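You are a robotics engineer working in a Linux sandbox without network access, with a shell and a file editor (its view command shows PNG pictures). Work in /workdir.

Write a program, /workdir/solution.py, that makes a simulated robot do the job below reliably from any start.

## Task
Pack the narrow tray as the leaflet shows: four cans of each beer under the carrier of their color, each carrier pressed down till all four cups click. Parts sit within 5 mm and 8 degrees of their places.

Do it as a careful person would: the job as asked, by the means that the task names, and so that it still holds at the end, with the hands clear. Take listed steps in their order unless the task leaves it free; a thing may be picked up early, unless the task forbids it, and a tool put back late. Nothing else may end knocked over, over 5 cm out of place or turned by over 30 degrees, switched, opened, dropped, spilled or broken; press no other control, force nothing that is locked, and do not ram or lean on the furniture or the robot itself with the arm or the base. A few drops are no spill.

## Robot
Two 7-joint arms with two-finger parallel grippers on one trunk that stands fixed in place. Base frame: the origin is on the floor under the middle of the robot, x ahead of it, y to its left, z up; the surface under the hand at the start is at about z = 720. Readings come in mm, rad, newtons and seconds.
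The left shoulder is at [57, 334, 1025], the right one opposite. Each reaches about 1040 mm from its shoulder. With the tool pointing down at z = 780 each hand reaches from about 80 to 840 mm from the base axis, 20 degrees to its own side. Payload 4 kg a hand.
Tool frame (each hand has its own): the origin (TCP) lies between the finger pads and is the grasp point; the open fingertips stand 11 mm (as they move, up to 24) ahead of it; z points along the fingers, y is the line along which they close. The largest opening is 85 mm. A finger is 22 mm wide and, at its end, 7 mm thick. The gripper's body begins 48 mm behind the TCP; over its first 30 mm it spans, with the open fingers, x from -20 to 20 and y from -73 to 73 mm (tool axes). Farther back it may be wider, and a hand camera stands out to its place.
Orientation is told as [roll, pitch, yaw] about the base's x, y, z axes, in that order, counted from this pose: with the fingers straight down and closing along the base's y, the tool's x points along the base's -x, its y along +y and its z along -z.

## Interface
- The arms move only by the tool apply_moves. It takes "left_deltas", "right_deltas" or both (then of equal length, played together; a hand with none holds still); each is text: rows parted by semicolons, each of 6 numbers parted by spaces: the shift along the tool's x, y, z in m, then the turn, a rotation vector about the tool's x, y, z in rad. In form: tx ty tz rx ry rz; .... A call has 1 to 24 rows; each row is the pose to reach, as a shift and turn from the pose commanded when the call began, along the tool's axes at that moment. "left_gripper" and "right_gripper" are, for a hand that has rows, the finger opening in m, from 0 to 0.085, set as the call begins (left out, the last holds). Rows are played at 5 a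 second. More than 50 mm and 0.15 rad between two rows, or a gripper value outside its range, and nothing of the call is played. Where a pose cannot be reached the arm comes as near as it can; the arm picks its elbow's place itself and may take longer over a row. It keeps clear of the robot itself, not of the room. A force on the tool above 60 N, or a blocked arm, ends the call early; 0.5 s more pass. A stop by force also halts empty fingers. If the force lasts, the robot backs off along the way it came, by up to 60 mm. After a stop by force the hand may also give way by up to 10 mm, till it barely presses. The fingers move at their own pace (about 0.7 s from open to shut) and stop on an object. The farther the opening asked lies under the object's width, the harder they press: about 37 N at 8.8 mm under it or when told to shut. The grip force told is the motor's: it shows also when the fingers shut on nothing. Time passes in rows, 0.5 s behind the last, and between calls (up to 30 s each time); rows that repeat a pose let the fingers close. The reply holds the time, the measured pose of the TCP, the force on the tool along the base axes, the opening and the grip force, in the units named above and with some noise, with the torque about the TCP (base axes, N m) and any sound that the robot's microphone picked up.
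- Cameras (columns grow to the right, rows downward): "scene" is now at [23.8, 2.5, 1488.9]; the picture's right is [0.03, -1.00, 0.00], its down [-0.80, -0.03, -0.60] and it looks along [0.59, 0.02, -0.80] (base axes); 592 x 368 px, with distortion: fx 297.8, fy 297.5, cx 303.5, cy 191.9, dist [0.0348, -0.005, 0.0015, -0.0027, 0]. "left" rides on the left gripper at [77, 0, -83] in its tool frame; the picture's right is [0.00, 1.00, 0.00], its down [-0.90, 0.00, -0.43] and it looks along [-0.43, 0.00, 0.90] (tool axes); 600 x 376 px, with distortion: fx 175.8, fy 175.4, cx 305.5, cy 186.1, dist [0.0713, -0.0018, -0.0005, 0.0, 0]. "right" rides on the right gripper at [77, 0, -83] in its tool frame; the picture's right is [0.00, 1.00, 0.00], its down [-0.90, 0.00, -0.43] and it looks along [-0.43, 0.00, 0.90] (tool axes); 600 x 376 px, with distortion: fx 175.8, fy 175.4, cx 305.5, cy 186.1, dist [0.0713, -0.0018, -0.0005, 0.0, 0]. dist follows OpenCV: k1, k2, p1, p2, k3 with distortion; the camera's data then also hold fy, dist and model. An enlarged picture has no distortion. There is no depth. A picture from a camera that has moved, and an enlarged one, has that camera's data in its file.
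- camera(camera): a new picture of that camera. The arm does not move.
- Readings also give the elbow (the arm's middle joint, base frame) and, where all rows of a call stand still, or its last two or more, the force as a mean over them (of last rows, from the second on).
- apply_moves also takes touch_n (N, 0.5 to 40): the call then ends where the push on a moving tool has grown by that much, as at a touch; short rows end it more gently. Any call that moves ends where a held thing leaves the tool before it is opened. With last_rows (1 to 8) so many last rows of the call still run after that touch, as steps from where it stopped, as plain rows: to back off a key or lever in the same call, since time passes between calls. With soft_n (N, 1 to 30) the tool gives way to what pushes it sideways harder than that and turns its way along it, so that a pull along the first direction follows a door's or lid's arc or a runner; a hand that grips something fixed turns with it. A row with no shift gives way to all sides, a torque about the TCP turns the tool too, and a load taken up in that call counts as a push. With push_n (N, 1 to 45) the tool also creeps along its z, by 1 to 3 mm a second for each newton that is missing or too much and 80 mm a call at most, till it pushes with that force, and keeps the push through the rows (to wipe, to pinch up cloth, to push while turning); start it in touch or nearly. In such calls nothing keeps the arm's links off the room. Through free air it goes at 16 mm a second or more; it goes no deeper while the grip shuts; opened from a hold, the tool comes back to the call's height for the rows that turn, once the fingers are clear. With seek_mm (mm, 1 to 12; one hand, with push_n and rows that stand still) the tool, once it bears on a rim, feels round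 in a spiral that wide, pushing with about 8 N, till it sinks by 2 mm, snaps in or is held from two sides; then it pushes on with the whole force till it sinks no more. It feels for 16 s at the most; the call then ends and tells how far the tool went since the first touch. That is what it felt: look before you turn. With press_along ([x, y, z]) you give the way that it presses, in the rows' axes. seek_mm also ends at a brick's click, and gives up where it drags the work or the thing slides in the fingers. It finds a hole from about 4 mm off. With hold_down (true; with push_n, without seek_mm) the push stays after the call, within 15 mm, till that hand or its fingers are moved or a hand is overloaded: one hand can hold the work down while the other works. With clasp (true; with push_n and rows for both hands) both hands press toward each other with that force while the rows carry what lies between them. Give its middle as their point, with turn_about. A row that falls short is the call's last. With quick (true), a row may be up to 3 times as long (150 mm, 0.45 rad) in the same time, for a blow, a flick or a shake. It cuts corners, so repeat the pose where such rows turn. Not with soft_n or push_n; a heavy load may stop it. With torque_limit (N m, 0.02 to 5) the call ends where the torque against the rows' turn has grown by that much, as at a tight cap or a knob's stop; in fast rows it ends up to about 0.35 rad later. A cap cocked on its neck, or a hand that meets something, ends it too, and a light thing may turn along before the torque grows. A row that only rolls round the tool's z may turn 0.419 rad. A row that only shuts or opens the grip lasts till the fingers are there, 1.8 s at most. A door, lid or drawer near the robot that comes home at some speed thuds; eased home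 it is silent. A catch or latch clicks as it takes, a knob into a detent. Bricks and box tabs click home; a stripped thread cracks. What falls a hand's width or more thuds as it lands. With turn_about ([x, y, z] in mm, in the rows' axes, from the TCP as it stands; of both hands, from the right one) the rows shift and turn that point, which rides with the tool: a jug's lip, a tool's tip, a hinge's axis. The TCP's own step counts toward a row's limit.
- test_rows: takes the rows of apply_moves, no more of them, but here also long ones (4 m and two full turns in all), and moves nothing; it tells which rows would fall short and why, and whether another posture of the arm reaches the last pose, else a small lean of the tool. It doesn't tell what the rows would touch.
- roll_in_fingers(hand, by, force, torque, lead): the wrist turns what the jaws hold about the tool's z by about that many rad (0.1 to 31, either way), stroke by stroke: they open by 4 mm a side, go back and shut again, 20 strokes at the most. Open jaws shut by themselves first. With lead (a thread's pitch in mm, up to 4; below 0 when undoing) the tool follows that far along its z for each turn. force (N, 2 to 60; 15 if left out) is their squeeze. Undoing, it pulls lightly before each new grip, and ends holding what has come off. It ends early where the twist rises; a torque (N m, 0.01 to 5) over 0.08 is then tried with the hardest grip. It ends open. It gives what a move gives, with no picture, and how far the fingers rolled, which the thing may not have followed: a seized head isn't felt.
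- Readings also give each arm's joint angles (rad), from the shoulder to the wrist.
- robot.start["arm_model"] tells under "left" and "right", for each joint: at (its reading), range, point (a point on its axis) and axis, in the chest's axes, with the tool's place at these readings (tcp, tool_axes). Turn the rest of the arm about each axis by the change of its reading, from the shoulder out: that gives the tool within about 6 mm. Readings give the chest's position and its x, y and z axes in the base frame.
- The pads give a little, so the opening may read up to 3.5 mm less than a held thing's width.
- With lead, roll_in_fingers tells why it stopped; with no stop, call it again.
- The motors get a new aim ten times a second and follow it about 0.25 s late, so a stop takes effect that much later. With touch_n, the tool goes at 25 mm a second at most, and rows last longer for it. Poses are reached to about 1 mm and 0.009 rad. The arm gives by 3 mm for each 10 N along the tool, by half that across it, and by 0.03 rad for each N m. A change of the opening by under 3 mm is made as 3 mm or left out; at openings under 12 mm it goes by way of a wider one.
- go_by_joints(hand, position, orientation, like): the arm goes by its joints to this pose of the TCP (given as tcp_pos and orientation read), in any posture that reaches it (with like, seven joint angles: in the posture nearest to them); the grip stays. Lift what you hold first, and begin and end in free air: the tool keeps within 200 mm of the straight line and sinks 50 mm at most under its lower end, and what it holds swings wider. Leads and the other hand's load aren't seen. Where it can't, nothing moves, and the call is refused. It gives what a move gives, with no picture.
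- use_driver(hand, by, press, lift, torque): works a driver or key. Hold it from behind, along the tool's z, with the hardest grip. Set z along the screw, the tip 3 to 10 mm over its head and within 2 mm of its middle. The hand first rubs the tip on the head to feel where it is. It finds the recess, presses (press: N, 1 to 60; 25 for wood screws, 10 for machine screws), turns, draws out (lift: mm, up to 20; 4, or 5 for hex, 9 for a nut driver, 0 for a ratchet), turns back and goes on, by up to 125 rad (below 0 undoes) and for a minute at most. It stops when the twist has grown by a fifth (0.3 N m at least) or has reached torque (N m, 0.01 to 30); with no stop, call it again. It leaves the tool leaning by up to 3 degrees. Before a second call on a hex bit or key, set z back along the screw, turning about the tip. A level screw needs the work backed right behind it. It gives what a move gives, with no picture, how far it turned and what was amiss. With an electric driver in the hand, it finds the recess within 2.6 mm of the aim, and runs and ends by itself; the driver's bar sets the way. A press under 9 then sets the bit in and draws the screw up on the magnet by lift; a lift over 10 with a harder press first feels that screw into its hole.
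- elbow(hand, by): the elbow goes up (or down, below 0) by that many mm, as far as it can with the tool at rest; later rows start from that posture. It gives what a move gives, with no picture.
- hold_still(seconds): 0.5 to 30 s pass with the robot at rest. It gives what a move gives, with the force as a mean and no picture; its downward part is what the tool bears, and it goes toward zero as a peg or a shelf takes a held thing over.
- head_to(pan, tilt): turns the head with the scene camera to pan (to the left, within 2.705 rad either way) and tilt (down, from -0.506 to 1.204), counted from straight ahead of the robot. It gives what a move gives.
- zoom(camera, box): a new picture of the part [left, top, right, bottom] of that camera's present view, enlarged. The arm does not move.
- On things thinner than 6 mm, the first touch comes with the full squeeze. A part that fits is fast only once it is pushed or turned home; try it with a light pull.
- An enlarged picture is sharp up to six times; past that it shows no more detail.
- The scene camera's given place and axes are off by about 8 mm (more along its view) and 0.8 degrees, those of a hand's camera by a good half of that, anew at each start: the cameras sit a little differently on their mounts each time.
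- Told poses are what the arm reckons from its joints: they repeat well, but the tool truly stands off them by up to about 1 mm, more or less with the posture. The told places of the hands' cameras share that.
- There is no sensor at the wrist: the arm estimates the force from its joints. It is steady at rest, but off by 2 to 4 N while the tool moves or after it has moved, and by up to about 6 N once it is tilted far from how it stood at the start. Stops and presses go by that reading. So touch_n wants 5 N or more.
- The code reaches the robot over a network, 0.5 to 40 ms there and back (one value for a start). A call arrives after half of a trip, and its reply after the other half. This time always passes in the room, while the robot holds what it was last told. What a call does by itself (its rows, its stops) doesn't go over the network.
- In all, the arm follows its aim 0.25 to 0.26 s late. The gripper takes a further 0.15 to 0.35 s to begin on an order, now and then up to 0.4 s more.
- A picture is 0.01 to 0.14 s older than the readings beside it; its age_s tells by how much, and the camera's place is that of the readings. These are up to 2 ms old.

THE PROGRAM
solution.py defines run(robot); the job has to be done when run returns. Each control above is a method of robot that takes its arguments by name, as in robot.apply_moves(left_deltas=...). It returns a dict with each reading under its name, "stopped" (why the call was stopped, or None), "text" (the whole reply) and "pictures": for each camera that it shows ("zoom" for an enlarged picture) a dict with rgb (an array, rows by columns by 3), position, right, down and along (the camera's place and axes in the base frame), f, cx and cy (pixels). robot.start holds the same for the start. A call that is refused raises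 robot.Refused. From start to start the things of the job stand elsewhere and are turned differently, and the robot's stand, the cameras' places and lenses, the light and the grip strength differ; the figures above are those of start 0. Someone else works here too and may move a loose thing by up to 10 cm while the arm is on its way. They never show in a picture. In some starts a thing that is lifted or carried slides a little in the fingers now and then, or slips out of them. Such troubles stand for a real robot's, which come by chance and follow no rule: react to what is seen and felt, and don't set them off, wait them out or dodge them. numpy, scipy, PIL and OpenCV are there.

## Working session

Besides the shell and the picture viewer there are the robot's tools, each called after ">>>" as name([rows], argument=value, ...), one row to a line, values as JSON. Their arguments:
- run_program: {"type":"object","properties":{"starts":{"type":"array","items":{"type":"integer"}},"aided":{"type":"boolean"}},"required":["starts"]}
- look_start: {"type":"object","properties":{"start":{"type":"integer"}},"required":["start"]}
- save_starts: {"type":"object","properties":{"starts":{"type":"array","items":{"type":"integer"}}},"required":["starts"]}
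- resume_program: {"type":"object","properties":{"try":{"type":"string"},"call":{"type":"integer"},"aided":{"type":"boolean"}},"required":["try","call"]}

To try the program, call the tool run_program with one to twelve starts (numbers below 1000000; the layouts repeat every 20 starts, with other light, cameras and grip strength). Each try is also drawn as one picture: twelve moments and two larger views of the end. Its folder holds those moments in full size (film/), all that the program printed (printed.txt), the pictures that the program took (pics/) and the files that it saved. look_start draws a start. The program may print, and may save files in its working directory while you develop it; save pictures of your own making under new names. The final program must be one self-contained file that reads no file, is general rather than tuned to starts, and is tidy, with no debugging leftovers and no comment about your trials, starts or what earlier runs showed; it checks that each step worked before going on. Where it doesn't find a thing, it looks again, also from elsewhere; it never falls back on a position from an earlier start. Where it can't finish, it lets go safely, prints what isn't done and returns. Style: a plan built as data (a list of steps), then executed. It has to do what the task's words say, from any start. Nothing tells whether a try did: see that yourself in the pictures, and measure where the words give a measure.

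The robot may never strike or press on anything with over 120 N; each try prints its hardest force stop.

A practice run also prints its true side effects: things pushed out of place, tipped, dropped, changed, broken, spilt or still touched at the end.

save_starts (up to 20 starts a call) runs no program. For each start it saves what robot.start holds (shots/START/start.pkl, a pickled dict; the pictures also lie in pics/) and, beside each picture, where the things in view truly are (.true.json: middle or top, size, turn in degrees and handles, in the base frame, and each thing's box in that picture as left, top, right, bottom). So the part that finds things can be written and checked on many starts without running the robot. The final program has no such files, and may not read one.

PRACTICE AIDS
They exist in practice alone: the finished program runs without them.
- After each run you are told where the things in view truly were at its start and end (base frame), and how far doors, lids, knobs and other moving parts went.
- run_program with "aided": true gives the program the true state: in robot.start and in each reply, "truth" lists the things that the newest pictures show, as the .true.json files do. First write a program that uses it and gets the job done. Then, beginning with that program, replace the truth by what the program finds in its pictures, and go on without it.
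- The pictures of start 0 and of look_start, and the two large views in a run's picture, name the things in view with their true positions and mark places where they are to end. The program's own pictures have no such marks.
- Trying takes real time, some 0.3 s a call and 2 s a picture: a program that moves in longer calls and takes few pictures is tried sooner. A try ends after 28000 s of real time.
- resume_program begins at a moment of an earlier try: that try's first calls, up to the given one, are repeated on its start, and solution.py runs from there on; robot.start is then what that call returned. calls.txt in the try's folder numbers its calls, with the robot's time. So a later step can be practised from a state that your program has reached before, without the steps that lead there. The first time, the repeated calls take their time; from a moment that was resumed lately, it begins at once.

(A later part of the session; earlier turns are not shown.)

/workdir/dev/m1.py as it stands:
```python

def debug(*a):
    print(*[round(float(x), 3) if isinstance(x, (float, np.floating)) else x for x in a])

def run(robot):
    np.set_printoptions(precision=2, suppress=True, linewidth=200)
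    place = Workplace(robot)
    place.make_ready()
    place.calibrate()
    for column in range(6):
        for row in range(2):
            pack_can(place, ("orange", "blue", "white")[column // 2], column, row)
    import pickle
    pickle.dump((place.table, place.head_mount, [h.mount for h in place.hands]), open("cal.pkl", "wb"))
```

View /tmp/m.png

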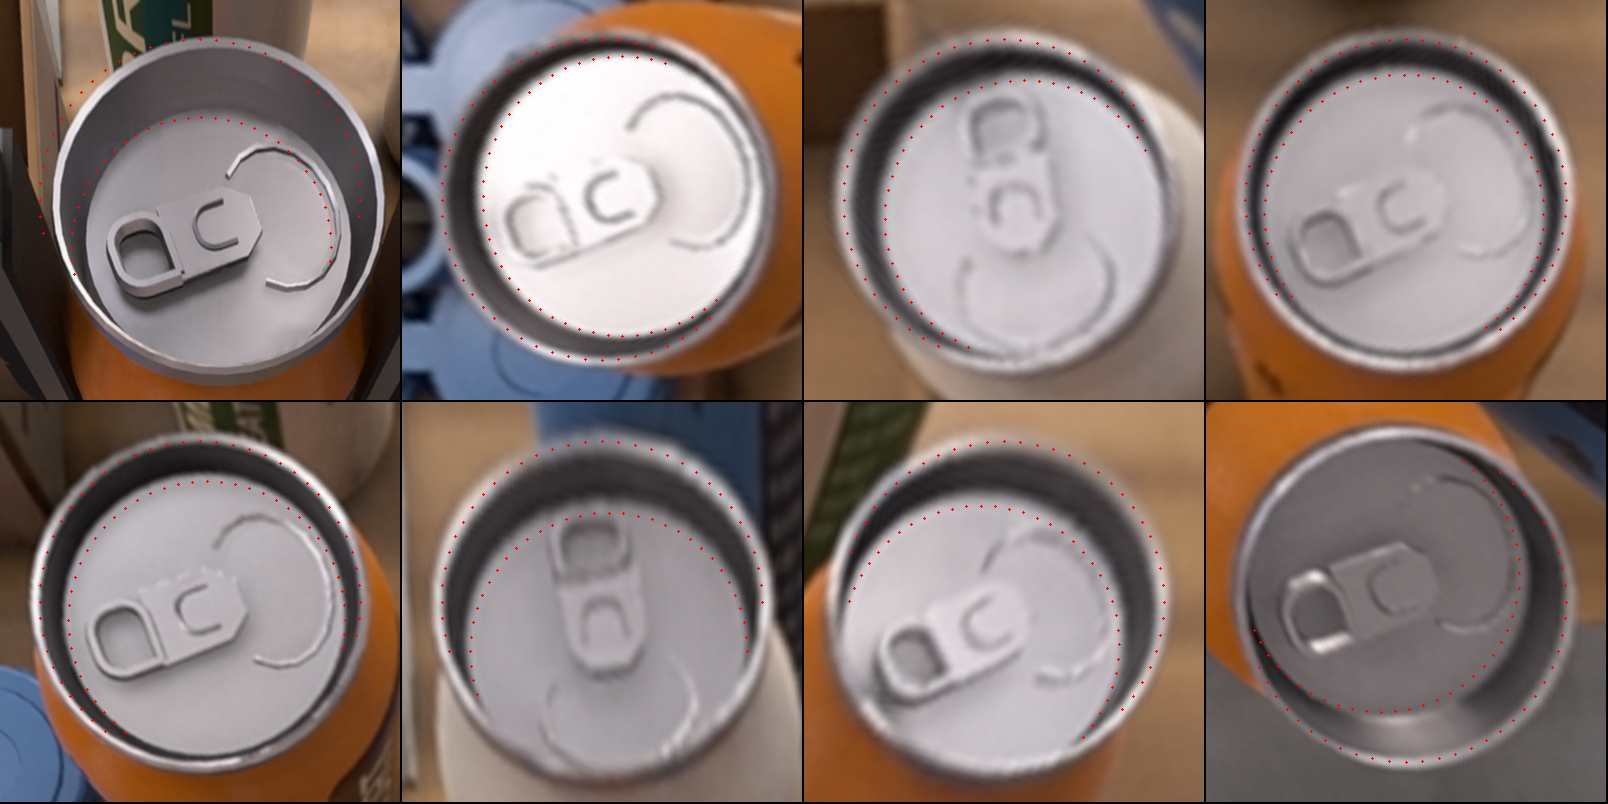

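```bash
cd /workdir/dev; ls -la; wc -l p[0-9]_*.py m1.py; cat p0_head.py p1_view.py
```

```text
total 148
drwxr-xr-x 2 agent agent 4096 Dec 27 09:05 .
drwxr-xr-x 7 agent agent 4096 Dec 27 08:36 ..
-rw-r--r-- 1 agent agent  743 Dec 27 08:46 base.py
-rw-r--r-- 1 agent agent  840 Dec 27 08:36 e1.py
-rw-r--r-- 1 agent agent 1781 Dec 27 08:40 e2.py
-rw-r--r-- 1 agent agent  674 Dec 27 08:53 e3.py
-rw-r--r-- 1 agent agent 2022 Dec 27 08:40 lib0.py
-rw-r--r-- 1 agent agent  526 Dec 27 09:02 m1.py
-rw-r--r-- 1 agent agent  293 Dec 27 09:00 mount0.pkl
-rw-r--r-- 1 agent agent 1678 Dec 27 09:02 p0_head.py
-rw-r--r-- 1 agent agent 9011 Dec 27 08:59 p1_view.py
-rw-r--r-- 1 agent agent 3025 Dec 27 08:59 p2_lid.py
-rw-r--r-- 1 agent agent 3518 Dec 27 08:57 p3_tray.py
-rw-r--r-- 1 agent agent 3672 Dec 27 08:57 p4_carrier.py
-rw-r--r-- 1 agent agent 8773 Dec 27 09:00 p5_hand.py
-rw-r--r-- 1 agent agent 9848 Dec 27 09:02 p6_cell.py
-rw-r--r-- 1 agent agent 8018 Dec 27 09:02 p7_cans.py
-rw-r--r-- 1 agent agent  530 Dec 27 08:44 t1.py
-rw-r--r-- 1 agent agent 1999 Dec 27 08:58 t10.py
-rw-r--r-- 1 agent agent  558 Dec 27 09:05 t11.py
-rw-r--r-- 1 agent agent 1355 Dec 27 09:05 t12.py
-rw-r--r-- 1 agent agent  832 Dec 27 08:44 t2.py
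-rw-r--r-- 1 agent agent 1579 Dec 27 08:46 t3.py
-rw-r--r-- 1 agent agent 1266 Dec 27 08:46 t4.py
-rw-r--r-- 1 agent agent 1018 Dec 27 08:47 t5.py
-rw-r--r-- 1 agent agent 1449 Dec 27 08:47 t6.py
-rw-r--r-- 1 agent agent  562 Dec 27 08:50 t7.py
-rw-r--r-- 1 agent agent  701 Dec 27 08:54 t8.py
-rw-r--r-- 1 agent agent 1294 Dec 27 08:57 t9.py
-rw-r--r-- 1 agent agent 1351 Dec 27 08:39 v0.py
   59 p0_head.py
  183 p1_view.py
   63 p2_lid.py
   63 p3_tray.py
   69 p4_carrier.py
  196 p5_hand.py
  193 p6_cell.py
  155 p7_cans.py
   14 m1.py
  995 total
"""Pack a mixed case: twelve cans into the tray as the leaflet shows, then a carrier on each four.

Lengths are in mm and angles in rad, in the robot's base frame unless told otherwise.
"""
import math
from dataclasses import dataclass, field

import cv2
import numpy as np
from scipy import ndimage
from scipy.optimize import least_squares
from scipy.spatial.transform import Rotation

CAN_RADIUS, CAN_HEIGHT = 33.0, 157.0
RIM_RADIUS, PANEL_RADIUS, PANEL_DEPTH = 25.6, 23.0, 6.0
TRAY_INSIDE = np.array([68.2, 203.0])      # half sizes, across and along
TRAY_WALLS = np.array([3.1, 5.4])
TRAY_HEIGHT, TRAY_FLOOR, PITCH = 57.7, 3.0, 66.6
CUP_RADIUS, SKIRT_RADIUS, SKIRT_DEPTH = 29.7, 30.3, 10.0
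RING_BORE, RING_RADIUS, RING_HEIGHT = 13.1, 17.3, 13.3
RACK_CUP_HEIGHT = 31.0
CORNERS = np.array([[1, 1], [-1, 1], [-1, -1], [1, -1]]) * PITCH / 2
UP = np.array([0.0, 0.0, 1.0])


def unit(angle):
    return np.stack([np.cos(angle), np.sin(angle)], -1)


def lifted(xy, z):
    xy = np.asarray(xy, float)
    return np.concatenate([xy[..., :2], np.broadcast_to(z, xy.shape[:-1])[..., None]], -1)


def norm(v):
    return np.linalg.norm(v, axis=-1)


def turned(xy, angle):
    c, s = math.cos(angle), math.sin(angle)
    return np.asarray(xy, float) @ np.array([[c, s], [-s, c]])


def wrapped(angle, period=2 * math.pi):
    return (angle + period / 2) % period - period / 2


@dataclass
class Frame:
    """The place and turn of a thing that lies level."""
    centre: np.ndarray
    yaw: float

    def to_base(self, xy):
        return self.centre[:2] + turned(xy, self.yaw)

    def to_own(self, xy):
        return turned(np.asarray(xy)[..., :2] - self.centre[:2], -self.yaw)


# ---------------------------------------------------------------- pictures

class View:
    """A picture with its camera; `mount` is the camera's shift and turn from its told place."""

    def __init__(self, picture, mount=np.zeros(6)):
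        self.rgb = np.asarray(picture["rgb"], np.float32)
        self.size = np.array(self.rgb.shape[1::-1])
        self.told_place = np.array(picture["position"], float)
        self.told_axes = Rotation.from_matrix(
            np.array([picture["right"], picture["down"], picture["along"]], float).T).as_matrix()
        self.focal = np.array([picture["f"], picture.get("fy", picture["f"])], float)
        self.centre = np.array([picture["cx"], picture["cy"]], float)
        self.dist = np.array(picture.get("dist", np.zeros(5)), float)
        self.gripper = None
        self.remount(mount)

    def remount(self, mount):
        self.place = self.told_place + self.told_axes @ mount[:3]
        self.axes = self.told_axes @ Rotation.from_rotvec(mount[3:]).as_matrix()

    def project(self, points):
        local = (np.asarray(points, float) - self.place) @ self.axes
        depth = np.maximum(local[..., 2], 1e-3)
        x, y = np.clip(local[..., 0] / depth, -3, 3), np.clip(local[..., 1] / depth, -3, 3)
        k1, k2, p1, p2, k3 = self.dist
        r = x * x + y * y
        gain = 1 + r * (k1 + r * (k2 + r * k3))
        bent = np.stack([x * gain + 2 * p1 * x * y + p2 * (r + 2 * x * x),
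                         y * gain + p1 * (r + 2 * y * y) + 2 * p2 * x * y], -1)
        return np.where(r[..., None] < 6, bent * self.focal + self.centre, -1e4)

    def shows(self, points, border=2):
        pixels = self.project(points)
        return np.all((pixels >= border) & (pixels <= self.size - 1 - border), -1)

    def sees(self, points, lids=()):
        """Which points are in the picture, hidden neither by the cans under these lids nor by the
        camera's own gripper."""
        clear, rays = self.shows(points, 4), self.place - points
        for lid in lids:
            ends = np.clip((lid[2] - np.array([[CAN_HEIGHT], [0]]) - points[:, 2]) / rays[:, 2], 0, 1)
            along = ((lid - points)[:, :2] * rays[:, :2]).sum(1) / np.maximum(norm(rays[:, :2]) ** 2, 1e-6)
            nearest = points + np.clip(along, *ends)[:, None] * rays
            clear &= (norm((nearest - lid)[:, :2]) > CAN_RADIUS + 1.5) | (points[:, 2] > lid[2] - 10)
        if self.gripper:
            place, axes, boxes = self.gripper
            starts, rays = (points - place) @ axes, rays @ axes + 1e-9
            for box in boxes:
                cuts = (box[:, None] + np.array([-3, 3])[:, None, None] - starts) / rays
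                clear &= np.maximum(cuts.min(0).max(1), 0) > np.minimum(cuts.max(0).min(1), 1)
        return clear

    def colours(self, points):
        pixels = self.project(points).astype(np.float32)
        grid = pixels.reshape(-1, pixels.shape[-2], 2)
        found = cv2.remap(self.rgb, grid, None, cv2.INTER_CUBIC, borderMode=cv2.BORDER_REPLICATE)
        return np.clip(found, 0, 255).reshape(pixels.shape[:-1] + (3,))

    def grain(self, point):
        """The mm that one pixel covers at this point."""
        return ((point - self.place) @ self.axes[:, 2]) / self.focal[0]

    def at_height(self, point, z):
        """The point at height z that lies on the same line of sight."""
        return self.place + (point - self.place) * (z - self.place[2]) / (point[..., 2:] - self.place[2])


def level_grid(low, high, step, z):
    xs, ys = np.arange(low[0], high[0], step), np.arange(low[1], high[1], step)
    return lifted(np.stack(np.meshgrid(xs, ys, indexing="ij"), -1), z)


def peaks(score, spacing, least, most):
    found = np.argwhere((score == ndimage.maximum_filter(score, spacing)) & (score > least))
    return sorted(map(tuple, found), key=lambda at: -score[at])[:most]


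def crest(profiles):
    """For each row the place of its highest value, to a fraction of a sample, and that value."""
    rows = np.arange(len(profiles))
    at = np.clip(profiles.argmax(1), 1, profiles.shape[1] - 2)
    left, mid, right = profiles[rows, at - 1], profiles[rows, at], profiles[rows, at + 1]
    bend = np.minimum(left - 2 * mid + right, -1e-9)
    return at + np.clip(0.5 * (left - right) / bend, -1, 1), mid


def robust_solve(design, values, weights, scale):
    """Weighted least squares that drops outliers; gives the solution and the residuals."""
    trust = weights
    for width in (3.0, 2.0, 1.5, 1.0, 1.0, 1.0):
        root = np.sqrt(trust)
        solution = np.linalg.lstsq(design * root[:, None], values * root, rcond=None)[0]
        residuals = values - design @ solution
        trust = weights / (1 + (residuals / (width * scale)) ** 2) ** 2
    return solution, residuals


def circle_votes(image, valid, step, radii):
    """How well the edges round each pixel line up with circles of these radii (1 at best)."""
    smooth = cv2.GaussianBlur(np.log(image + 12), (0, 0), 0.8)
    down, across = cv2.Sobel(smooth, cv2.CV_32F, 0, 1), cv2.Sobel(smooth, cv2.CV_32F, 1, 0)
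    power = (down ** 2 + across ** 2).sum(-1) + 0.15
    stretch = (down ** 2 - across ** 2).sum(-1) / power * valid
    shear = (2 * down * across).sum(-1) / power * valid
    reach = int(radii[1] / step) + 1
    i, j = np.mgrid[-reach:reach + 1, -reach:reach + 1]
    ring = (np.hypot(i, j) * step >= radii[0]) & (np.hypot(i, j) * step <= radii[1])
    ring, twice = ring / ring.sum(), 2 * np.arctan2(j, i)
    return (cv2.filter2D(stretch, -1, ring * np.cos(twice), borderType=cv2.BORDER_CONSTANT)
            + cv2.filter2D(shear, -1, ring * np.sin(twice), borderType=cv2.BORDER_CONSTANT))


def warmth(rgb):
    return math.log((rgb[0] + 4) / (rgb[2] + 4))


def colour_name(rgb):
    return "orange" if warmth(rgb) > 0.7 else "blue" if warmth(rgb) < -0.3 else "white"


def trial_grid(*axes):
    """All combinations of the (reach, step) ranges, one row each."""
    ranges = [np.arange(-int(reach / step), int(reach / step) + 1) * step for reach, step in axes]
    return np.stack(np.meshgrid(*ranges), -1).reshape(-1, len(axes))


@dataclass
class Edges:
    """Points on a model's level edges. Along `normals` it gets brighter (sign 1), darker (-1) or
    just changes (0); `design` tells how far each point moves that way with each parameter."""
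    points: np.ndarray
    normals: np.ndarray
    signs: np.ndarray
    design: np.ndarray
    visible: np.ndarray


def match_edges(view, edges, trials, blur, contrast):
    """The change of parameters that lays the edges on the picture's, and which of them are there."""
    points, normals, signs, design = (part[edges.visible] for part in
                                      (edges.points, edges.normals, edges.signs, edges.design))
    found = np.zeros(len(edges.points), bool)
    if len(points) < 20:
        return np.zeros(design.shape[1]), found
    expected, step = trials @ design.T, blur / 3
    count = int((np.abs(expected).max() + 5 * blur) / step)
    offsets = np.arange(-count, count + 1) * step
    samples = points[:, None] + lifted(normals, 0.0)[:, None] * offsets[None, :, None]
    colours = view.colours(samples)
    slope = ndimage.gaussian_filter1d(colours, 3, axis=1, order=1) * 3
    response = np.where(signs[:, None] == 0, np.sqrt((slope ** 2).mean(-1)), slope.mean(-1) * signs[:, None])
    level = ndimage.gaussian_filter1d(colours.mean(-1), 6, axis=1) + 12
    inside = view.shows(samples, 4)
    strongest = ndimage.maximum_filter1d(np.abs(response), 15, axis=1) + 1e-6
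    vote = np.tanh(strongest / level / (2 * contrast)) * response / strongest * inside
    rows = np.arange(len(points))
    columns = np.rint(expected / step).astype(int) + count
    change = trials[vote[rows, columns].sum(1).argmax()]
    for _ in range(2):
        middle = np.clip(np.rint(design @ change / step).astype(int) + count, 5, 2 * count - 5)
        at, strength = crest(response[rows[:, None], middle[:, None] + np.arange(-5, 6)])
        weights = np.clip(strength / level[rows, middle] / (2 * contrast), 0, 1)
        weights *= inside[rows, middle] & (np.abs(at - 5) < 4.5)
        misses = (middle + at - 5 - count) * step - design @ change
        more, residuals = robust_solve(np.r_[design, 0.3 * np.eye(len(change))], np.r_[misses, 0 * change],
                                       np.r_[weights, np.ones(len(change))], 0.8 * blur)
        change = change + more
    found[edges.visible] = (np.abs(residuals[:len(points)]) < 0.8 * blur) & (weights > 0.5)
    return change, found


def joined(parts):
    return Edges(*(np.concatenate([getattr(part, name) for part in parts])
                   for name in ("points", "normals", "signs", "design", "visible")))


def rigid_design(points, normals, centre, arm):
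    """Edge motion for a shift in x, a shift in y and a turn that moves a point at `arm` by 1 mm."""
    levers = (points - centre)[:, :2] / arm
    return np.c_[normals, levers[:, 0] * normals[:, 1] - levers[:, 1] * normals[:, 0]]
```

```bash
cd /workdir/dev; cat p2_lid.py p3_tray.py p4_carrier.py
```

```text
# ---------------------------------------------------------------- cans

@dataclass
class Lid:
    centre: np.ndarray
    scale: float
    share: float
    colour: str


def lid_edges(view, centre, scale=1.0, spread=0.0):
    """The two circles that bound the dark band between a lid's rim and its sunken panel, and the
    band's apparent width; the parameters are x, y, the radius and a widening of the band."""
    ways = np.tile(unit(np.linspace(0, 2 * math.pi, 60, endpoint=False)), (2, 1))
    signs = np.repeat([1.0, -1.0], 60)
    radii = np.where(signs > 0, RIM_RADIUS, PANEL_RADIUS)
    points = lifted(centre[:2] + ways * (radii * scale + signs * spread)[:, None],
                    centre[2] - PANEL_DEPTH * scale * (signs < 0))
    away = (centre[:2] - view.place[:2]) / max(view.place[2] - centre[2], 1.0)
    band = RIM_RADIUS - PANEL_RADIUS + PANEL_DEPTH * ways @ away
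    plain = band > max(0.6, 0.9 * view.grain(centre))
    return Edges(points, ways, signs, np.c_[ways, radii / RIM_RADIUS, signs], plain), band


def fit_lid(view, guess, search=4.0):
    """The lid near `guess`, or None. It is taken to lie at the guess's height; its `scale` is over
    1 if it is nearer than that."""
    centre, scale, spread = np.array(guess, float), 1.0, 0.0
    blur, step = max(0.45, 0.9 * view.grain(centre)), max(0.7, search / 12)
    for trials in (trial_grid((search, step), (search, step), (2.1, 0.7), (0, 1)), np.zeros((1, 4))):
        edges, band = lid_edges(view, centre, scale, spread)
        wanted = edges.visible
        edges.visible = wanted & view.shows(edges.points, 4)
        change, found = match_edges(view, edges, trials, blur, 0.03)
        centre[:2] += change[:2]
        scale, spread = scale + change[2] / RIM_RADIUS, spread + change[3]
    ways, share = edges.normals, found.sum() / max(wanted.sum(), 1)
    if share < 0.6 or abs(scale - 1) > 0.12 or abs(spread) > 1.5 * blur:
        return None
    wide = wanted & (band >= np.median(band))
    panel = np.median(view.colours(lifted(centre[:2] + ways[wide] * 18.5 * scale, centre[2] - PANEL_DEPTH)), 0)
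    groove = np.median(view.colours(lifted(centre[:2] + ways[wide] * 24.3 * scale, centre[2] - 3)))
    if abs(warmth(panel)) > 0.45 or groove > 0.8 * panel.mean():
        return None
    facing = ways[band <= np.percentile(band, 35)]
    shoulder = view.colours(lifted(centre[:2] + facing * 30.5 * scale, centre[2] - 12))
    return Lid(centre, scale, share, colour_name(np.median(shoulder, 0)))


def find_lids(view, low, high, z):
    """All lids of standing cans that the view shows within a box of the table."""
    step = 1.5
    grid = level_grid(low, high, step, z)
    valid = view.shows(grid).astype(np.float32)
    votes = circle_votes(view.colours(grid), valid, step, (22.0, 28.0))
    lids = []
    for at in peaks(votes * valid, 15, 0.22, 40):
        lid = fit_lid(view, grid[at], 6.0)
        if lid and all(norm(lid.centre - other.centre) > 40 for other in lids):
            lids.append(lid)
    return lids


# ---------------------------------------------------------------- tray

def tray_edges(view, tray):
    """The inner and outer edges of the tray's rim, which is brighter than the wall seen below it."""
    parts = []
    for axis in (0, 1):
        runs = np.arange(6 - TRAY_INSIDE[1 - axis], TRAY_INSIDE[1 - axis] - 5, (5.0, 2.5)[axis])
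        for side in (1, -1):
            for outward in (1, -1):
                own = np.zeros((len(runs), 2))
                own[:, axis] = side * (TRAY_INSIDE[axis] + TRAY_WALLS[axis] * (outward > 0))
                own[:, 1 - axis] = runs
                points = lifted(tray.to_base(own), tray.centre[2])
                normals = np.tile(turned(np.eye(2)[axis] * side * outward, tray.yaw), (len(runs), 1))
                slope = ((view.place - points)[:, :2] * normals).sum(1) / (view.place[2] - tray.centre[2])
                design = rigid_design(points, normals, tray.centre, 200.0)
                parts.append(Edges(points, normals, -1.0 * (slope > 0.06), design, np.ones(len(runs), bool)))
    return joined(parts)


def fit_tray(view, guess, lids, packed=(), search=4.0):
    """Fits the tray's rim, together with the `packed` lids (given in the tray's own axes), where
    the cans under `lids` don't hide it. Gives the tray and the share of its edges that is there."""
    tray, share = guess, 0.0
    blur = max(0.6, 0.9 * view.grain(guess.centre))
    step = max(0.8, search / 8)
    for trials in (trial_grid(*[(search, step)] * 3), trial_grid(*[(1.0, 0.5)] * 3)):
        parts = [tray_edges(view, tray)]
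        for own in packed:
            lid = lifted(tray.to_base(own), tray.centre[2] - TRAY_HEIGHT + TRAY_FLOOR + CAN_HEIGHT)
            parts.append(lid_edges(view, lid)[0])
            parts[-1].design = rigid_design(parts[-1].points, parts[-1].normals, tray.centre, 200.0)
        edges = joined(parts)
        edges.visible &= view.sees(edges.points, lids)
        change, found = match_edges(view, edges, trials, blur, 0.015)
        tray = Frame(tray.centre + [*change[:2], 0], tray.yaw + change[2] / 200)
        sure = edges.visible & (edges.signs != 0)
        share = found[sure].sum() / max(sure.sum(), 30)
    return tray, share


def find_tray(view, low, high, z, lids):
    """Searches a box of the table for the tray's rim; None if it isn't there."""
    step = 2.0
    grid = level_grid(np.array(low) - (110, 230), np.array(high) + (110, 230), step, z)
    valid = view.sees(grid.reshape(-1, 3), lids).reshape(grid.shape[:2])
    light = cv2.GaussianBlur(np.log(view.colours(grid).mean(-1) + 12), (0, 0), 0.8)
    slopes = [np.tanh(slope / 0.05) * valid for slope in np.gradient(light)]
    middle, guesses = lifted((np.array(low) + high) / 2, z), []
    for yaw in np.radians(np.arange(-30, 30.1, 1.0)):
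        edges = tray_edges(view, Frame(middle, yaw))
        cells = np.rint((edges.points - middle)[:, :2] / step).astype(int) + (90, 120)
        score = 0
        for axis, slope in enumerate(slopes):
            kernel = np.zeros((181, 241), np.float32)
            np.add.at(kernel, tuple(cells.T), edges.signs * edges.normals[:, axis])
            score = score + cv2.filter2D(slope, -1, kernel, borderType=cv2.BORDER_CONSTANT)
        guesses += [(score[at], Frame(grid[at], yaw)) for at in peaks(score, 9, 0, 2)]
    guesses.sort(key=lambda guess: -guess[0])
    tray, share = max((fit_tray(view, guess, lids, search=6.0) for _, guess in guesses[:5]), key=lambda fit: fit[1])
    return tray if share > 0.55 else None


# ---------------------------------------------------------------- carriers

@dataclass
class Carrier(Frame):
    """`centre` lies level with the cups' tops."""
    scale: float = 1.0
    share: float = 0.0
    colour: str = ""


def carrier_edges(view, carrier):
    """The outline of the four cups and the bore of the grip ring; the parameters are those of
    rigid_design and a growth of the whole."""
    ways, scale, parts = unit(np.linspace(0, 2 * math.pi, 72, endpoint=False)), carrier.scale, []
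    height = view.place[2] - carrier.centre[2]
    for corner in turned(CORNERS, carrier.yaw):
        normals = ways[ways @ corner / norm(corner) > -0.35]
        rims = carrier.centre[:2] + scale * (corner + normals * CUP_RADIUS)
        slope = ((view.place[:2] - rims) * normals).sum(1) / height
        skirt = SKIRT_RADIUS + SKIRT_DEPTH * slope > CUP_RADIUS
        points = lifted(rims + scale * normals * (SKIRT_RADIUS - CUP_RADIUS) * skirt[:, None],
                        carrier.centre[2] - scale * SKIRT_DEPTH * skirt)
        parts.append((points, normals, np.zeros(len(points))))
    bore = lifted(carrier.centre[:2] + scale * RING_BORE * ways, carrier.centre[2] + scale * RING_HEIGHT)
    parts.append((bore, ways, np.ones(len(ways))))
    points, normals, signs = (np.concatenate(part) for part in zip(*parts))
    growth = ((points - carrier.centre)[:, :2] * normals).sum(1) / 70
    design = np.c_[rigid_design(points, normals, carrier.centre, 50.0), growth]
    return Edges(points, normals, signs, design, np.ones(len(points), bool))


def fit_carrier(view, guess, lids=(), search=4.0):
    """The carrier near `guess`, taken to lie at the guess's height, or None."""
    carrier = Carrier(np.array(guess.centre, float), guess.yaw)
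    blur, step = max(0.6, 0.9 * view.grain(carrier.centre)), max(1.0, search / 6)
    for trials in (trial_grid(*[(search, step)] * 3, (3, 1.5)), trial_grid(*[(1, 0.5)] * 4), np.zeros((1, 4))):
        edges = carrier_edges(view, carrier)
        edges.visible = view.sees(edges.points, lids)
        change, found = match_edges(view, edges, trials, blur, 0.015)
        carrier = Carrier(carrier.centre + [*change[:2], 0], carrier.yaw + change[2] / 50,
                          carrier.scale + change[3] / 70, found.sum() / max(edges.visible.sum(), 80))
    if carrier.share < 0.5 or abs(carrier.scale - 1) > 0.2:
        return None
    tops = lifted(carrier.to_base(carrier.scale * np.concatenate([CORNERS * k for k in (0.8, 1.0, 1.3)])),
                  carrier.centre[2])
    carrier.colour = colour_name(np.median(view.colours(tops), 0))
    return carrier


def find_carriers(view, low, high, z, lids):
    """All carriers that the view shows within a box of the table, with their cups near height z."""
    step = 1.5
    grid = level_grid(low, high, step, z)
    valid = view.sees(grid.reshape(-1, 3), lids).reshape(grid.shape[:2]).astype(np.float32)
    votes = circle_votes(view.colours(grid), valid, step, (27.0, 32.0))
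    votes = ndimage.maximum_filter(votes, 3)
    yaws = np.radians(np.arange(-45, 45, 3))
    scores = np.array([np.mean([ndimage.shift(votes, -corner / step, order=0) for corner in turned(CORNERS, yaw)], 0)
                       for yaw in yaws])
    carriers = []
    for at in peaks(scores.max(0), 21, 0.15, 8):
        carrier = fit_carrier(view, Frame(grid[at], yaws[scores[:, at[0], at[1]].argmax()]), lids, 6.0)
        if carrier:
            carriers.append(carrier)
    carriers.sort(key=lambda carrier: -carrier.share)
    return [carrier for i, carrier in enumerate(carriers)
            if all(norm(carrier.centre - other.centre) > 110 for other in carriers[:i])]
```

```bash
cd /workdir/dev; cat p5_hand.py p6_cell.py
```

```text
# ---------------------------------------------------------------- hands

TOOL_DOWN = np.diag([-1.0, 1.0, -1.0])


class Setback(Exception):
    """A step didn't go as planned; it is tried again from a fresh look."""


@dataclass
class Pose:
    """A pose of the TCP; `tilt` leans the hand toward its camera, about the closing line."""
    place: np.ndarray
    yaw: float
    tilt: float = 0.0

    @property
    def axes(self):
        return Rotation.from_euler("yz", [-self.tilt, self.yaw]).as_matrix() @ TOOL_DOWN

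    def shifted(self, x=0.0, y=0.0, z=0.0):
        return Pose(self.place + [x, y, z], self.yaw, self.tilt)

    def at(self, z):
        return Pose(lifted(self.place, z), self.yaw, self.tilt)


def fingertip(opening):
    """How far the fingertips stand ahead of the TCP."""
    return math.sqrt(57.15 ** 2 - (opening / 2 - 5.9) ** 2) - 33.0


def gripper_boxes(opening):
    """Pads, their backs, knuckles and links as (low corner, high corner) in the tool's axes."""
    tip, half = fingertip(opening), opening / 2
    finger = np.array([[[-11, half, tip - 38], [11, half + 7.5, tip]],
                       [[-8, half + 7, tip - 38], [8, half + 14.5, tip - 6]],
                       [[-19.5, half + 1, tip - 50], [19.5, half + 16, tip - 37]],
                       [[-14, half + 14, tip - 100], [14, half + 34, tip - 43]],
                       [[-19.5, 0, -85], [19.5, half + 8, min(-48, tip - 50)]]])
    return np.concatenate([finger, np.sort(finger * [1, -1, 1], 1)])


def gripper_outline(opening):
    """Points on the lower edges of the gripper and its camera."""
    boxes = np.r_[gripper_boxes(opening), [[[67, -16, -115], [98, 16, -83]]]]
    shares = np.stack(np.meshgrid([0, 0.5, 1], [0, 0.5, 1], [0.5, 1]), -1).reshape(-1, 3)
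    return (boxes[:, :1] + shares * (boxes[:, 1:] - boxes[:, :1])).reshape(-1, 3)


def room(points, lids):
    """The least gap between the points and the standing cans under these lids."""
    if not len(lids):
        return 100.0
    offsets = points[:, None] - np.asarray(lids)[None]
    radii = np.interp(offsets[..., 2], [-14, -4], [CAN_RADIUS, 27.5])
    return np.maximum(norm(offsets[..., :2]) - radii, offsets[..., 2]).min()


def zoom_box(view, points, least=100):
    """The part of the view that holds the points, as a box for an enlarged picture."""
    pixels = view.project(np.reshape(points, (-1, 3)))
    pixels = np.clip(pixels[pixels[:, 0] > -9e3] if (pixels[:, 0] > -9e3).any() else pixels, 0, view.size)
    shape = view.size / view.size[0]
    half = min(max(least, *(np.ptp(pixels, axis=0) / shape)), view.size[0]) * shape / 2
    middle = np.clip((pixels.min(0) + pixels.max(0)) / 2, half, view.size - half)
    return [int(value) for value in (*(middle - half), *(middle + half))]


def around(points, reach):
    return np.reshape(points, (-1, 1, 3)) + lifted(unit(np.arange(8) * math.pi / 4) * reach, 0.0)


class Hand:
    def __init__(self, robot, name):
        self.robot, self.name, self.side = robot, name, 1 if name == "left" else -1
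        self.reply, self.sounds = robot.start, []
        self.aim = self.measured_pose()
        joints = robot.start["arm_model"][name]
        shoulder, elbow, wrist = np.array(joints["point"])[[1, 3, 5]]
        self.shoulder = shoulder + robot.start["chest position"]
        self.span, self.length = norm(elbow - shoulder) + norm(wrist - elbow), norm(joints["tcp"] - wrist)
        self.mount = np.zeros(6)
        self.lens = View(robot.start["pictures"][name])
        place, axes = self.measured()
        self.lens_on_tool = (self.lens.place - place) @ axes, axes.T @ self.lens.axes

    def reading(self, what):
        return np.array(self.reply[f"{self.name}_{what}"], float)

    def measured(self):
        return self.reading("tcp_pos"), Rotation.from_euler("xyz", self.reading("orientation")).as_matrix() @ TOOL_DOWN

    def measured_pose(self):
        _, pitch, yaw = self.reading("orientation")
        return Pose(self.reading("tcp_pos"), wrapped(yaw - self.side * 1.4) + self.side * 1.4, -pitch)

    def to_base(self, point):
        place, axes = self.measured()
        return place + axes @ point

    def to_tool(self, point):
        place, axes = self.measured()
        return (point - place) @ axes

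    def heading(self, place):
        return math.atan2(*(place - self.shoulder)[1::-1])

    def slack(self, pose):
        """How far, in mm, a pose lies within the arm's easy range."""
        stretch = norm(pose.place - self.length * pose.axes[:, 2] - self.shoulder)
        turn = self.side * (pose.yaw - self.heading(pose.place))
        return min(self.span - 12 - stretch, stretch - 262, 200 * (turn + 0.65), 200 * (2.7 - turn))

    def rows(self, poses, step, turn):
        start, rows = self.aim, []
        for a, b in zip([start, *poses], poses):
            count = max(1, math.ceil(max(norm(b.place - a.place) / step,
                                         math.hypot(b.yaw - a.yaw, b.tilt - a.tilt) / turn)))
            rows += [Pose(a.place + (b.place - a.place) * k, a.yaw + (b.yaw - a.yaw) * k,
                          a.tilt + (b.tilt - a.tilt) * k) for k in np.arange(1, count + 1) / count]
        return rows

    def deltas(self, rows):
        axes = self.aim.axes
        steps = [np.r_[(row.place - self.aim.place) @ axes / 1000, Rotation.from_matrix(axes.T @ row.axes).as_rotvec()]
                 for row in rows]
        return {f"{self.name}_deltas": "; ".join(" ".join(f"{value:.6f}" for value in step) for step in steps)}

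    def reaches(self, *poses):
        return "fall short" not in self.robot.test_rows(**self.deltas(self.rows(poses, 500, 1.2)))["text"]

    def play(self, rows, opening=None, **options):
        """Plays the rows; gives the reason if they were stopped."""
        if opening is not None:
            options[f"{self.name}_gripper"] = opening / 1000
        start = self.aim
        self.reply = self.robot.apply_moves(**self.deltas(rows), **options)
        stopped, here = self.reply["stopped"], self.measured_pose()
        self.aim = rows[-1]
        if stopped and "lies on the row's line" in stopped:
            way = (rows[-1].place - start.place) / max(norm(rows[-1].place - start.place), 1e-6)
            self.aim = Pose(start.place + way * ((here.place - start.place) @ way), self.aim.yaw, self.aim.tilt)
        elif "push_n" in options:
            self.aim = self.aim.at(here.place[2])
        if norm(self.aim.place - here.place) > 4 or math.hypot(self.aim.yaw - here.yaw, self.aim.tilt - here.tilt) > 0.03:
            self.aim = here
        return stopped

    def move(self, *poses, opening=None, step=40.0):
        """Moves through free air."""
        rows = self.rows(poses, step, 0.13) + [poses[-1]]
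        for first in range(0, len(rows), 24):
            stopped = self.play(rows[first:first + 24], opening)
            if stopped:
                raise Setback(f"the {self.name} hand was stopped: {stopped}")
        if norm(self.reading("tcp_pos") - poses[-1].place) > 6:
            raise Setback(f"the {self.name} hand fell short of its aim")

    def feel(self, pose, force, step=10.0):
        """Moves slowly toward a pose; tells whether something was touched on the way."""
        rows = self.rows([pose], step, 0.1)
        for first in range(0, len(rows), 24):
            stopped = self.play(rows[first:first + 24], touch_n=force)
            if stopped and "as much as was asked" not in stopped:
                raise Setback(f"the {self.name} hand was stopped: {stopped}")
            if stopped:
                return True
        return False

    def grip(self, opening):
        self.play([self.aim] * 5, opening)
        return float(self.reading("grip_width"))

    def centre(self, point, xy, within=0.35):
        """Brings a point that rides with the tool over a place on the table."""
        for _ in range(3):
            miss = xy[:2] - self.to_base(point)[:2]
            if norm(miss) < within:
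                break
            self.move(self.aim.shifted(*miss), step=10.0)

    def look(self, points=None):
        """A picture from the hand's camera, enlarged to the points if there are any."""
        place, axes = self.measured()
        if points is None:
            picture = self.robot.camera(camera=self.name)["pictures"][self.name]
        else:
            self.lens.told_place, self.lens.told_axes = place + axes @ self.lens_on_tool[0], axes @ self.lens_on_tool[1]
            self.lens.remount(self.mount)
            picture = self.robot.zoom(camera=self.name, box=zoom_box(self.lens, points))["pictures"]["zoom"]
        view = View(picture, self.mount)
        view.gripper = place, axes, gripper_boxes(float(self.reading("grip_width")))
        return view


# ---------------------------------------------------------------- the workplace

NOMINAL_TABLE = 720.0
TABLE_LOW, TABLE_HIGH = np.array([170.0, -700.0]), np.array([920.0, 700.0])
EASY_JOINTS = [-1.3, 0.48, -1.4, 1.5, 0.47, 1.58, 2.65]


def slot_place(column, row):
    """A can's place in the tray's own axes; columns count from the left, rows from the back."""
    return np.array([0.5 - row, 2.5 - column]) * PITCH


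def adjust_cameras(sightings, mounts, z):
    """Finds the cameras' mounts and the lids' height for which all sightings of a lid agree."""
    places, owners = [], []
    for _, _, lid in sightings:
        gaps = [norm(lid.centre[:2] - place) for place in places]
        if min(gaps, default=1e9) > 40:
            places.append(lid.centre[:2])
        owners.append(int(np.argmin([norm(lid.centre[:2] - place) for place in places])))
    names = list(mounts)
    cameras = np.array([names.index(name) for name, _, _ in sightings])
    told_places = np.array([view.told_place for _, view, _ in sightings])
    told_axes = np.array([view.told_axes for _, view, _ in sightings])
    rays = np.array([(lid.centre - view.place) @ view.axes for _, view, lid in sightings])
    leeway = np.r_[np.tile([8.0] * 3 + [0.015] * 3, 3), 10.0] / 0.3
    expected = np.r_[np.zeros(18), NOMINAL_TABLE + CAN_HEIGHT]

    def misses(values):
        own = values[:18].reshape(3, 6)[cameras]
        origins = told_places + np.einsum("nij,nj->ni", told_axes, own[:, :3])
        ways = np.einsum("nij,nj->ni", told_axes, Rotation.from_rotvec(own[:, 3:]).apply(rays))
        hits = origins + ways * ((values[18] - origins[:, 2]) / ways[:, 2])[:, None]
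        return np.r_[(hits[:, :2] - values[19:].reshape(-1, 2)[owners]).ravel(), (values[:19] - expected) / leeway]

    values = np.r_[np.concatenate([mounts[name] for name in names]), z, np.ravel(places)]
    for loss, scale in (("soft_l1", 1.0), ("cauchy", 0.5)):
        values = least_squares(misses, values, loss=loss, f_scale=scale, x_scale="jac").x
    errors = norm(misses(values)[:-19].reshape(-1, 2))
    agreeing = {name: int((errors[cameras == i] < 1.0).sum()) for i, name in enumerate(names)}
    debug("adjust", len(errors), agreeing, "median", np.median(errors), "max", errors.max(), "z", values[18], values[:18].reshape(3, 6) * ([1] * 3 + [57.3] * 3))
    return dict(zip(names, values[:18].reshape(3, 6))), values[18], agreeing


class Workplace:
    """The hands, the head camera and what was last seen of the cans and the tray."""

    def __init__(self, robot):
        self.robot = robot
        self.hands = [Hand(robot, "left"), Hand(robot, "right")]
        self.table, self.head_mount, self.head = NOMINAL_TABLE, np.zeros(6), None
        self.cans, self.tray = [], None

    @property
    def lid_level(self):
        return self.table + CAN_HEIGHT

    def lids(self, without=None):
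        return [can.centre for can in self.cans if can is not without]

    def in_tray(self, point):
        return self.tray is not None and bool(np.all(np.abs(self.tray.to_own(point)) < TRAY_INSIDE))

    def packed(self, without=None):
        """The places of the cans in the tray, in the tray's own axes."""
        return [self.tray.to_own(lid) for lid in self.lids(without) if self.in_tray(lid)]

    def can_at(self, own):
        near = [can for can in self.cans if norm(self.tray.to_own(can.centre) - own) < CAN_RADIUS]
        return near[0] if near else None

    def rest_pose(self, hand):
        return Pose(np.array([400.0, hand.side * 500.0, self.table + 380]), hand.side * 0.2)

    def park(self, hand):
        rest = self.rest_pose(hand)
        if norm(hand.aim.place - rest.place) > 5:
            if hand.aim.place[2] < self.lid_level + 55:
                hand.move(hand.aim.at(self.lid_level + 70), step=25.0)
            hand.move(rest, step=48.0)

    def make_ready(self):
        """Brings the arms, in a posture with room to turn the wrists, out of the head camera's way."""
        for hand in self.hands:
            rest = self.rest_pose(hand)
            hand.move(hand.aim.at(rest.place[2]), opening=85.0)
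            hand.reply = self.robot.go_by_joints(hand=hand.name, position=rest.place.tolist(),
                                                 orientation=[0.0, 0.0, rest.yaw], like=EASY_JOINTS)
            hand.aim = rest
        self.robot.head_to(pan=0.0, tilt=0.96)
        self.head = View(self.robot.camera(camera="scene")["pictures"]["scene"])

    def overlook(self, points):
        """An enlarged picture of these points from the head camera."""
        self.head.remount(self.head_mount)
        return View(self.robot.zoom(camera="scene", box=zoom_box(self.head, points))["pictures"]["zoom"], self.head_mount)

    def sweep(self, z):
        """Enlarged pictures that cover the whole table, each with its box."""
        size = (TABLE_HIGH - TABLE_LOW) / (2, 3)
        for cell in np.ndindex(2, 3):
            low, high = TABLE_LOW + size * cell - 35, TABLE_LOW + size * cell + size + 35
            yield self.overlook(level_grid(low, high + 1, 20.0, z)), low, high

    def note_lids(self, found, view, low, high):
        """Adds the view's lids to those found; a lid in the tray stands higher by the tray's floor."""
        for lid in find_lids(view, low, high, self.lid_level):
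            if self.in_tray(lid.centre):
                lid.centre = view.at_height(lid.centre, self.lid_level + TRAY_FLOOR)
            if all(norm(lid.centre - other.centre) > 40 for other in found):
                found.append(lid)

    def calibration_poses(self, hand, middle):
        offset, lens_axes = hand.lens_on_tool
        for turn, tilt, distance in ((-0.45, 0, 240), (0.2, 0.45, 260), (0.8, 0, 300), (1.4, -0.4, 240),
                                     (1.6, 0.4, 260), (2.0, 0, 220), (2.55, 0, 280)):
            pose = Pose(middle, hand.heading(middle) + hand.side * turn, tilt)
            pose.place = middle - pose.axes @ (offset + distance * lens_axes[:, 2])
            if hand.slack(pose) > 0:
                yield pose

    def calibrate(self):
        """Looks at the standing cans from many sides to learn how each camera truly sits."""
        for view, low, high in self.sweep(self.lid_level):
            self.note_lids(self.cans, view, low, high)
        views = []
        for hand in self.hands:
            own = np.array([lid for lid in self.lids() if hand.side * (lid[1] - np.mean(self.lids(), 0)[1]) > 0])
            if len(own) < 3:
                raise Setback(f"too few cans are seen on the {hand.name}")
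            middle = own.mean(0)
            nearest = own[np.argsort(norm(own - middle))[:5]]
            views.append(("scene", self.overlook(around(own, 50))))
            for pose in self.calibration_poses(hand, middle):
                if hand.reaches(pose):
                    hand.move(pose)
                    views.append((hand.name, hand.look(around(nearest, 40))))
            self.park(hand)
        mounts, z = {name: np.zeros(6) for name in ("left", "right", "scene")}, self.lid_level
        low, high = np.min(self.lids(), 0)[:2] - 70, np.max(self.lids(), 0)[:2] + 70
        for _ in range(2):
            sightings = [(name, view, lid) for name, view in views for lid in find_lids(view, low, high, z)
                         if lid.share > 0.85]
            mounts, z, agreeing = adjust_cameras(sightings, mounts, z)
            for name, view in views:
                view.remount(mounts[name])
        if min(agreeing.values()) < 7:
            raise Setback("the cameras' views of the cans don't agree")
        self.table, self.head_mount = z - CAN_HEIGHT, mounts["scene"]
        for hand in self.hands:
            hand.mount = mounts[hand.name]

    def tray_outline(self):
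        corners = self.tray.to_base(np.sign(CORNERS) * (TRAY_INSIDE + 20))
        return np.r_[lifted(corners, self.tray.centre[2] - 15), lifted(corners, self.lid_level + 10)]

    def search_tray(self):
        rim, low, high = self.table + TRAY_HEIGHT, np.array([340.0, -260.0]), np.array([760.0, 260.0])
        view = self.overlook(level_grid(low - (80, 200), high + (80, 200), 20.0, rim))
        self.tray = find_tray(view, low, high, rim, self.lids())
        if not self.tray:
            raise Setback("the tray isn't seen")

    def survey(self, expected=12):
        """With the hands out of the way, finds the tray and all standing cans anew."""
        for hand in self.hands:
            self.park(hand)
        for attempt in range(2):
            if attempt or not self.tray:
                self.search_tray()
            view, found = self.overlook(self.tray_outline()), []
            outline = self.tray_outline()[:, :2]
            self.note_lids(found, view, outline.min(0) - 30, outline.max(0) + 30)
            tray, share = fit_tray(view, self.tray, [can.centre for can in found] + [
                lid for lid in self.lids() if not self.in_tray(lid)], search=8.0)
            debug("survey tray", tray.centre, math.degrees(tray.yaw), share)
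            if share > 0.6:
                break
        else:
            raise Setback("the tray isn't seen")
        self.tray = tray
        for side in (1, -1):
            loose = [lid for lid in self.lids() if not self.in_tray(lid) and side * tray.to_own(lid)[1] > 0]
            if loose:
                points = around(loose, 60).reshape(-1, 3)
                self.note_lids(found, self.overlook(points), points.min(0)[:2], points.max(0)[:2])
        if len(found) < expected:
            for view, low, high in self.sweep(self.lid_level):
                self.note_lids(found, view, low, high)
        self.cans = found
        debug("survey cans", len(found), " ".join("%s%s" % (c.colour[0], self.tray.to_own(c.centre).round(1) if self.in_tray(c.centre) else c.centre[:2].round()) for c in found))
```

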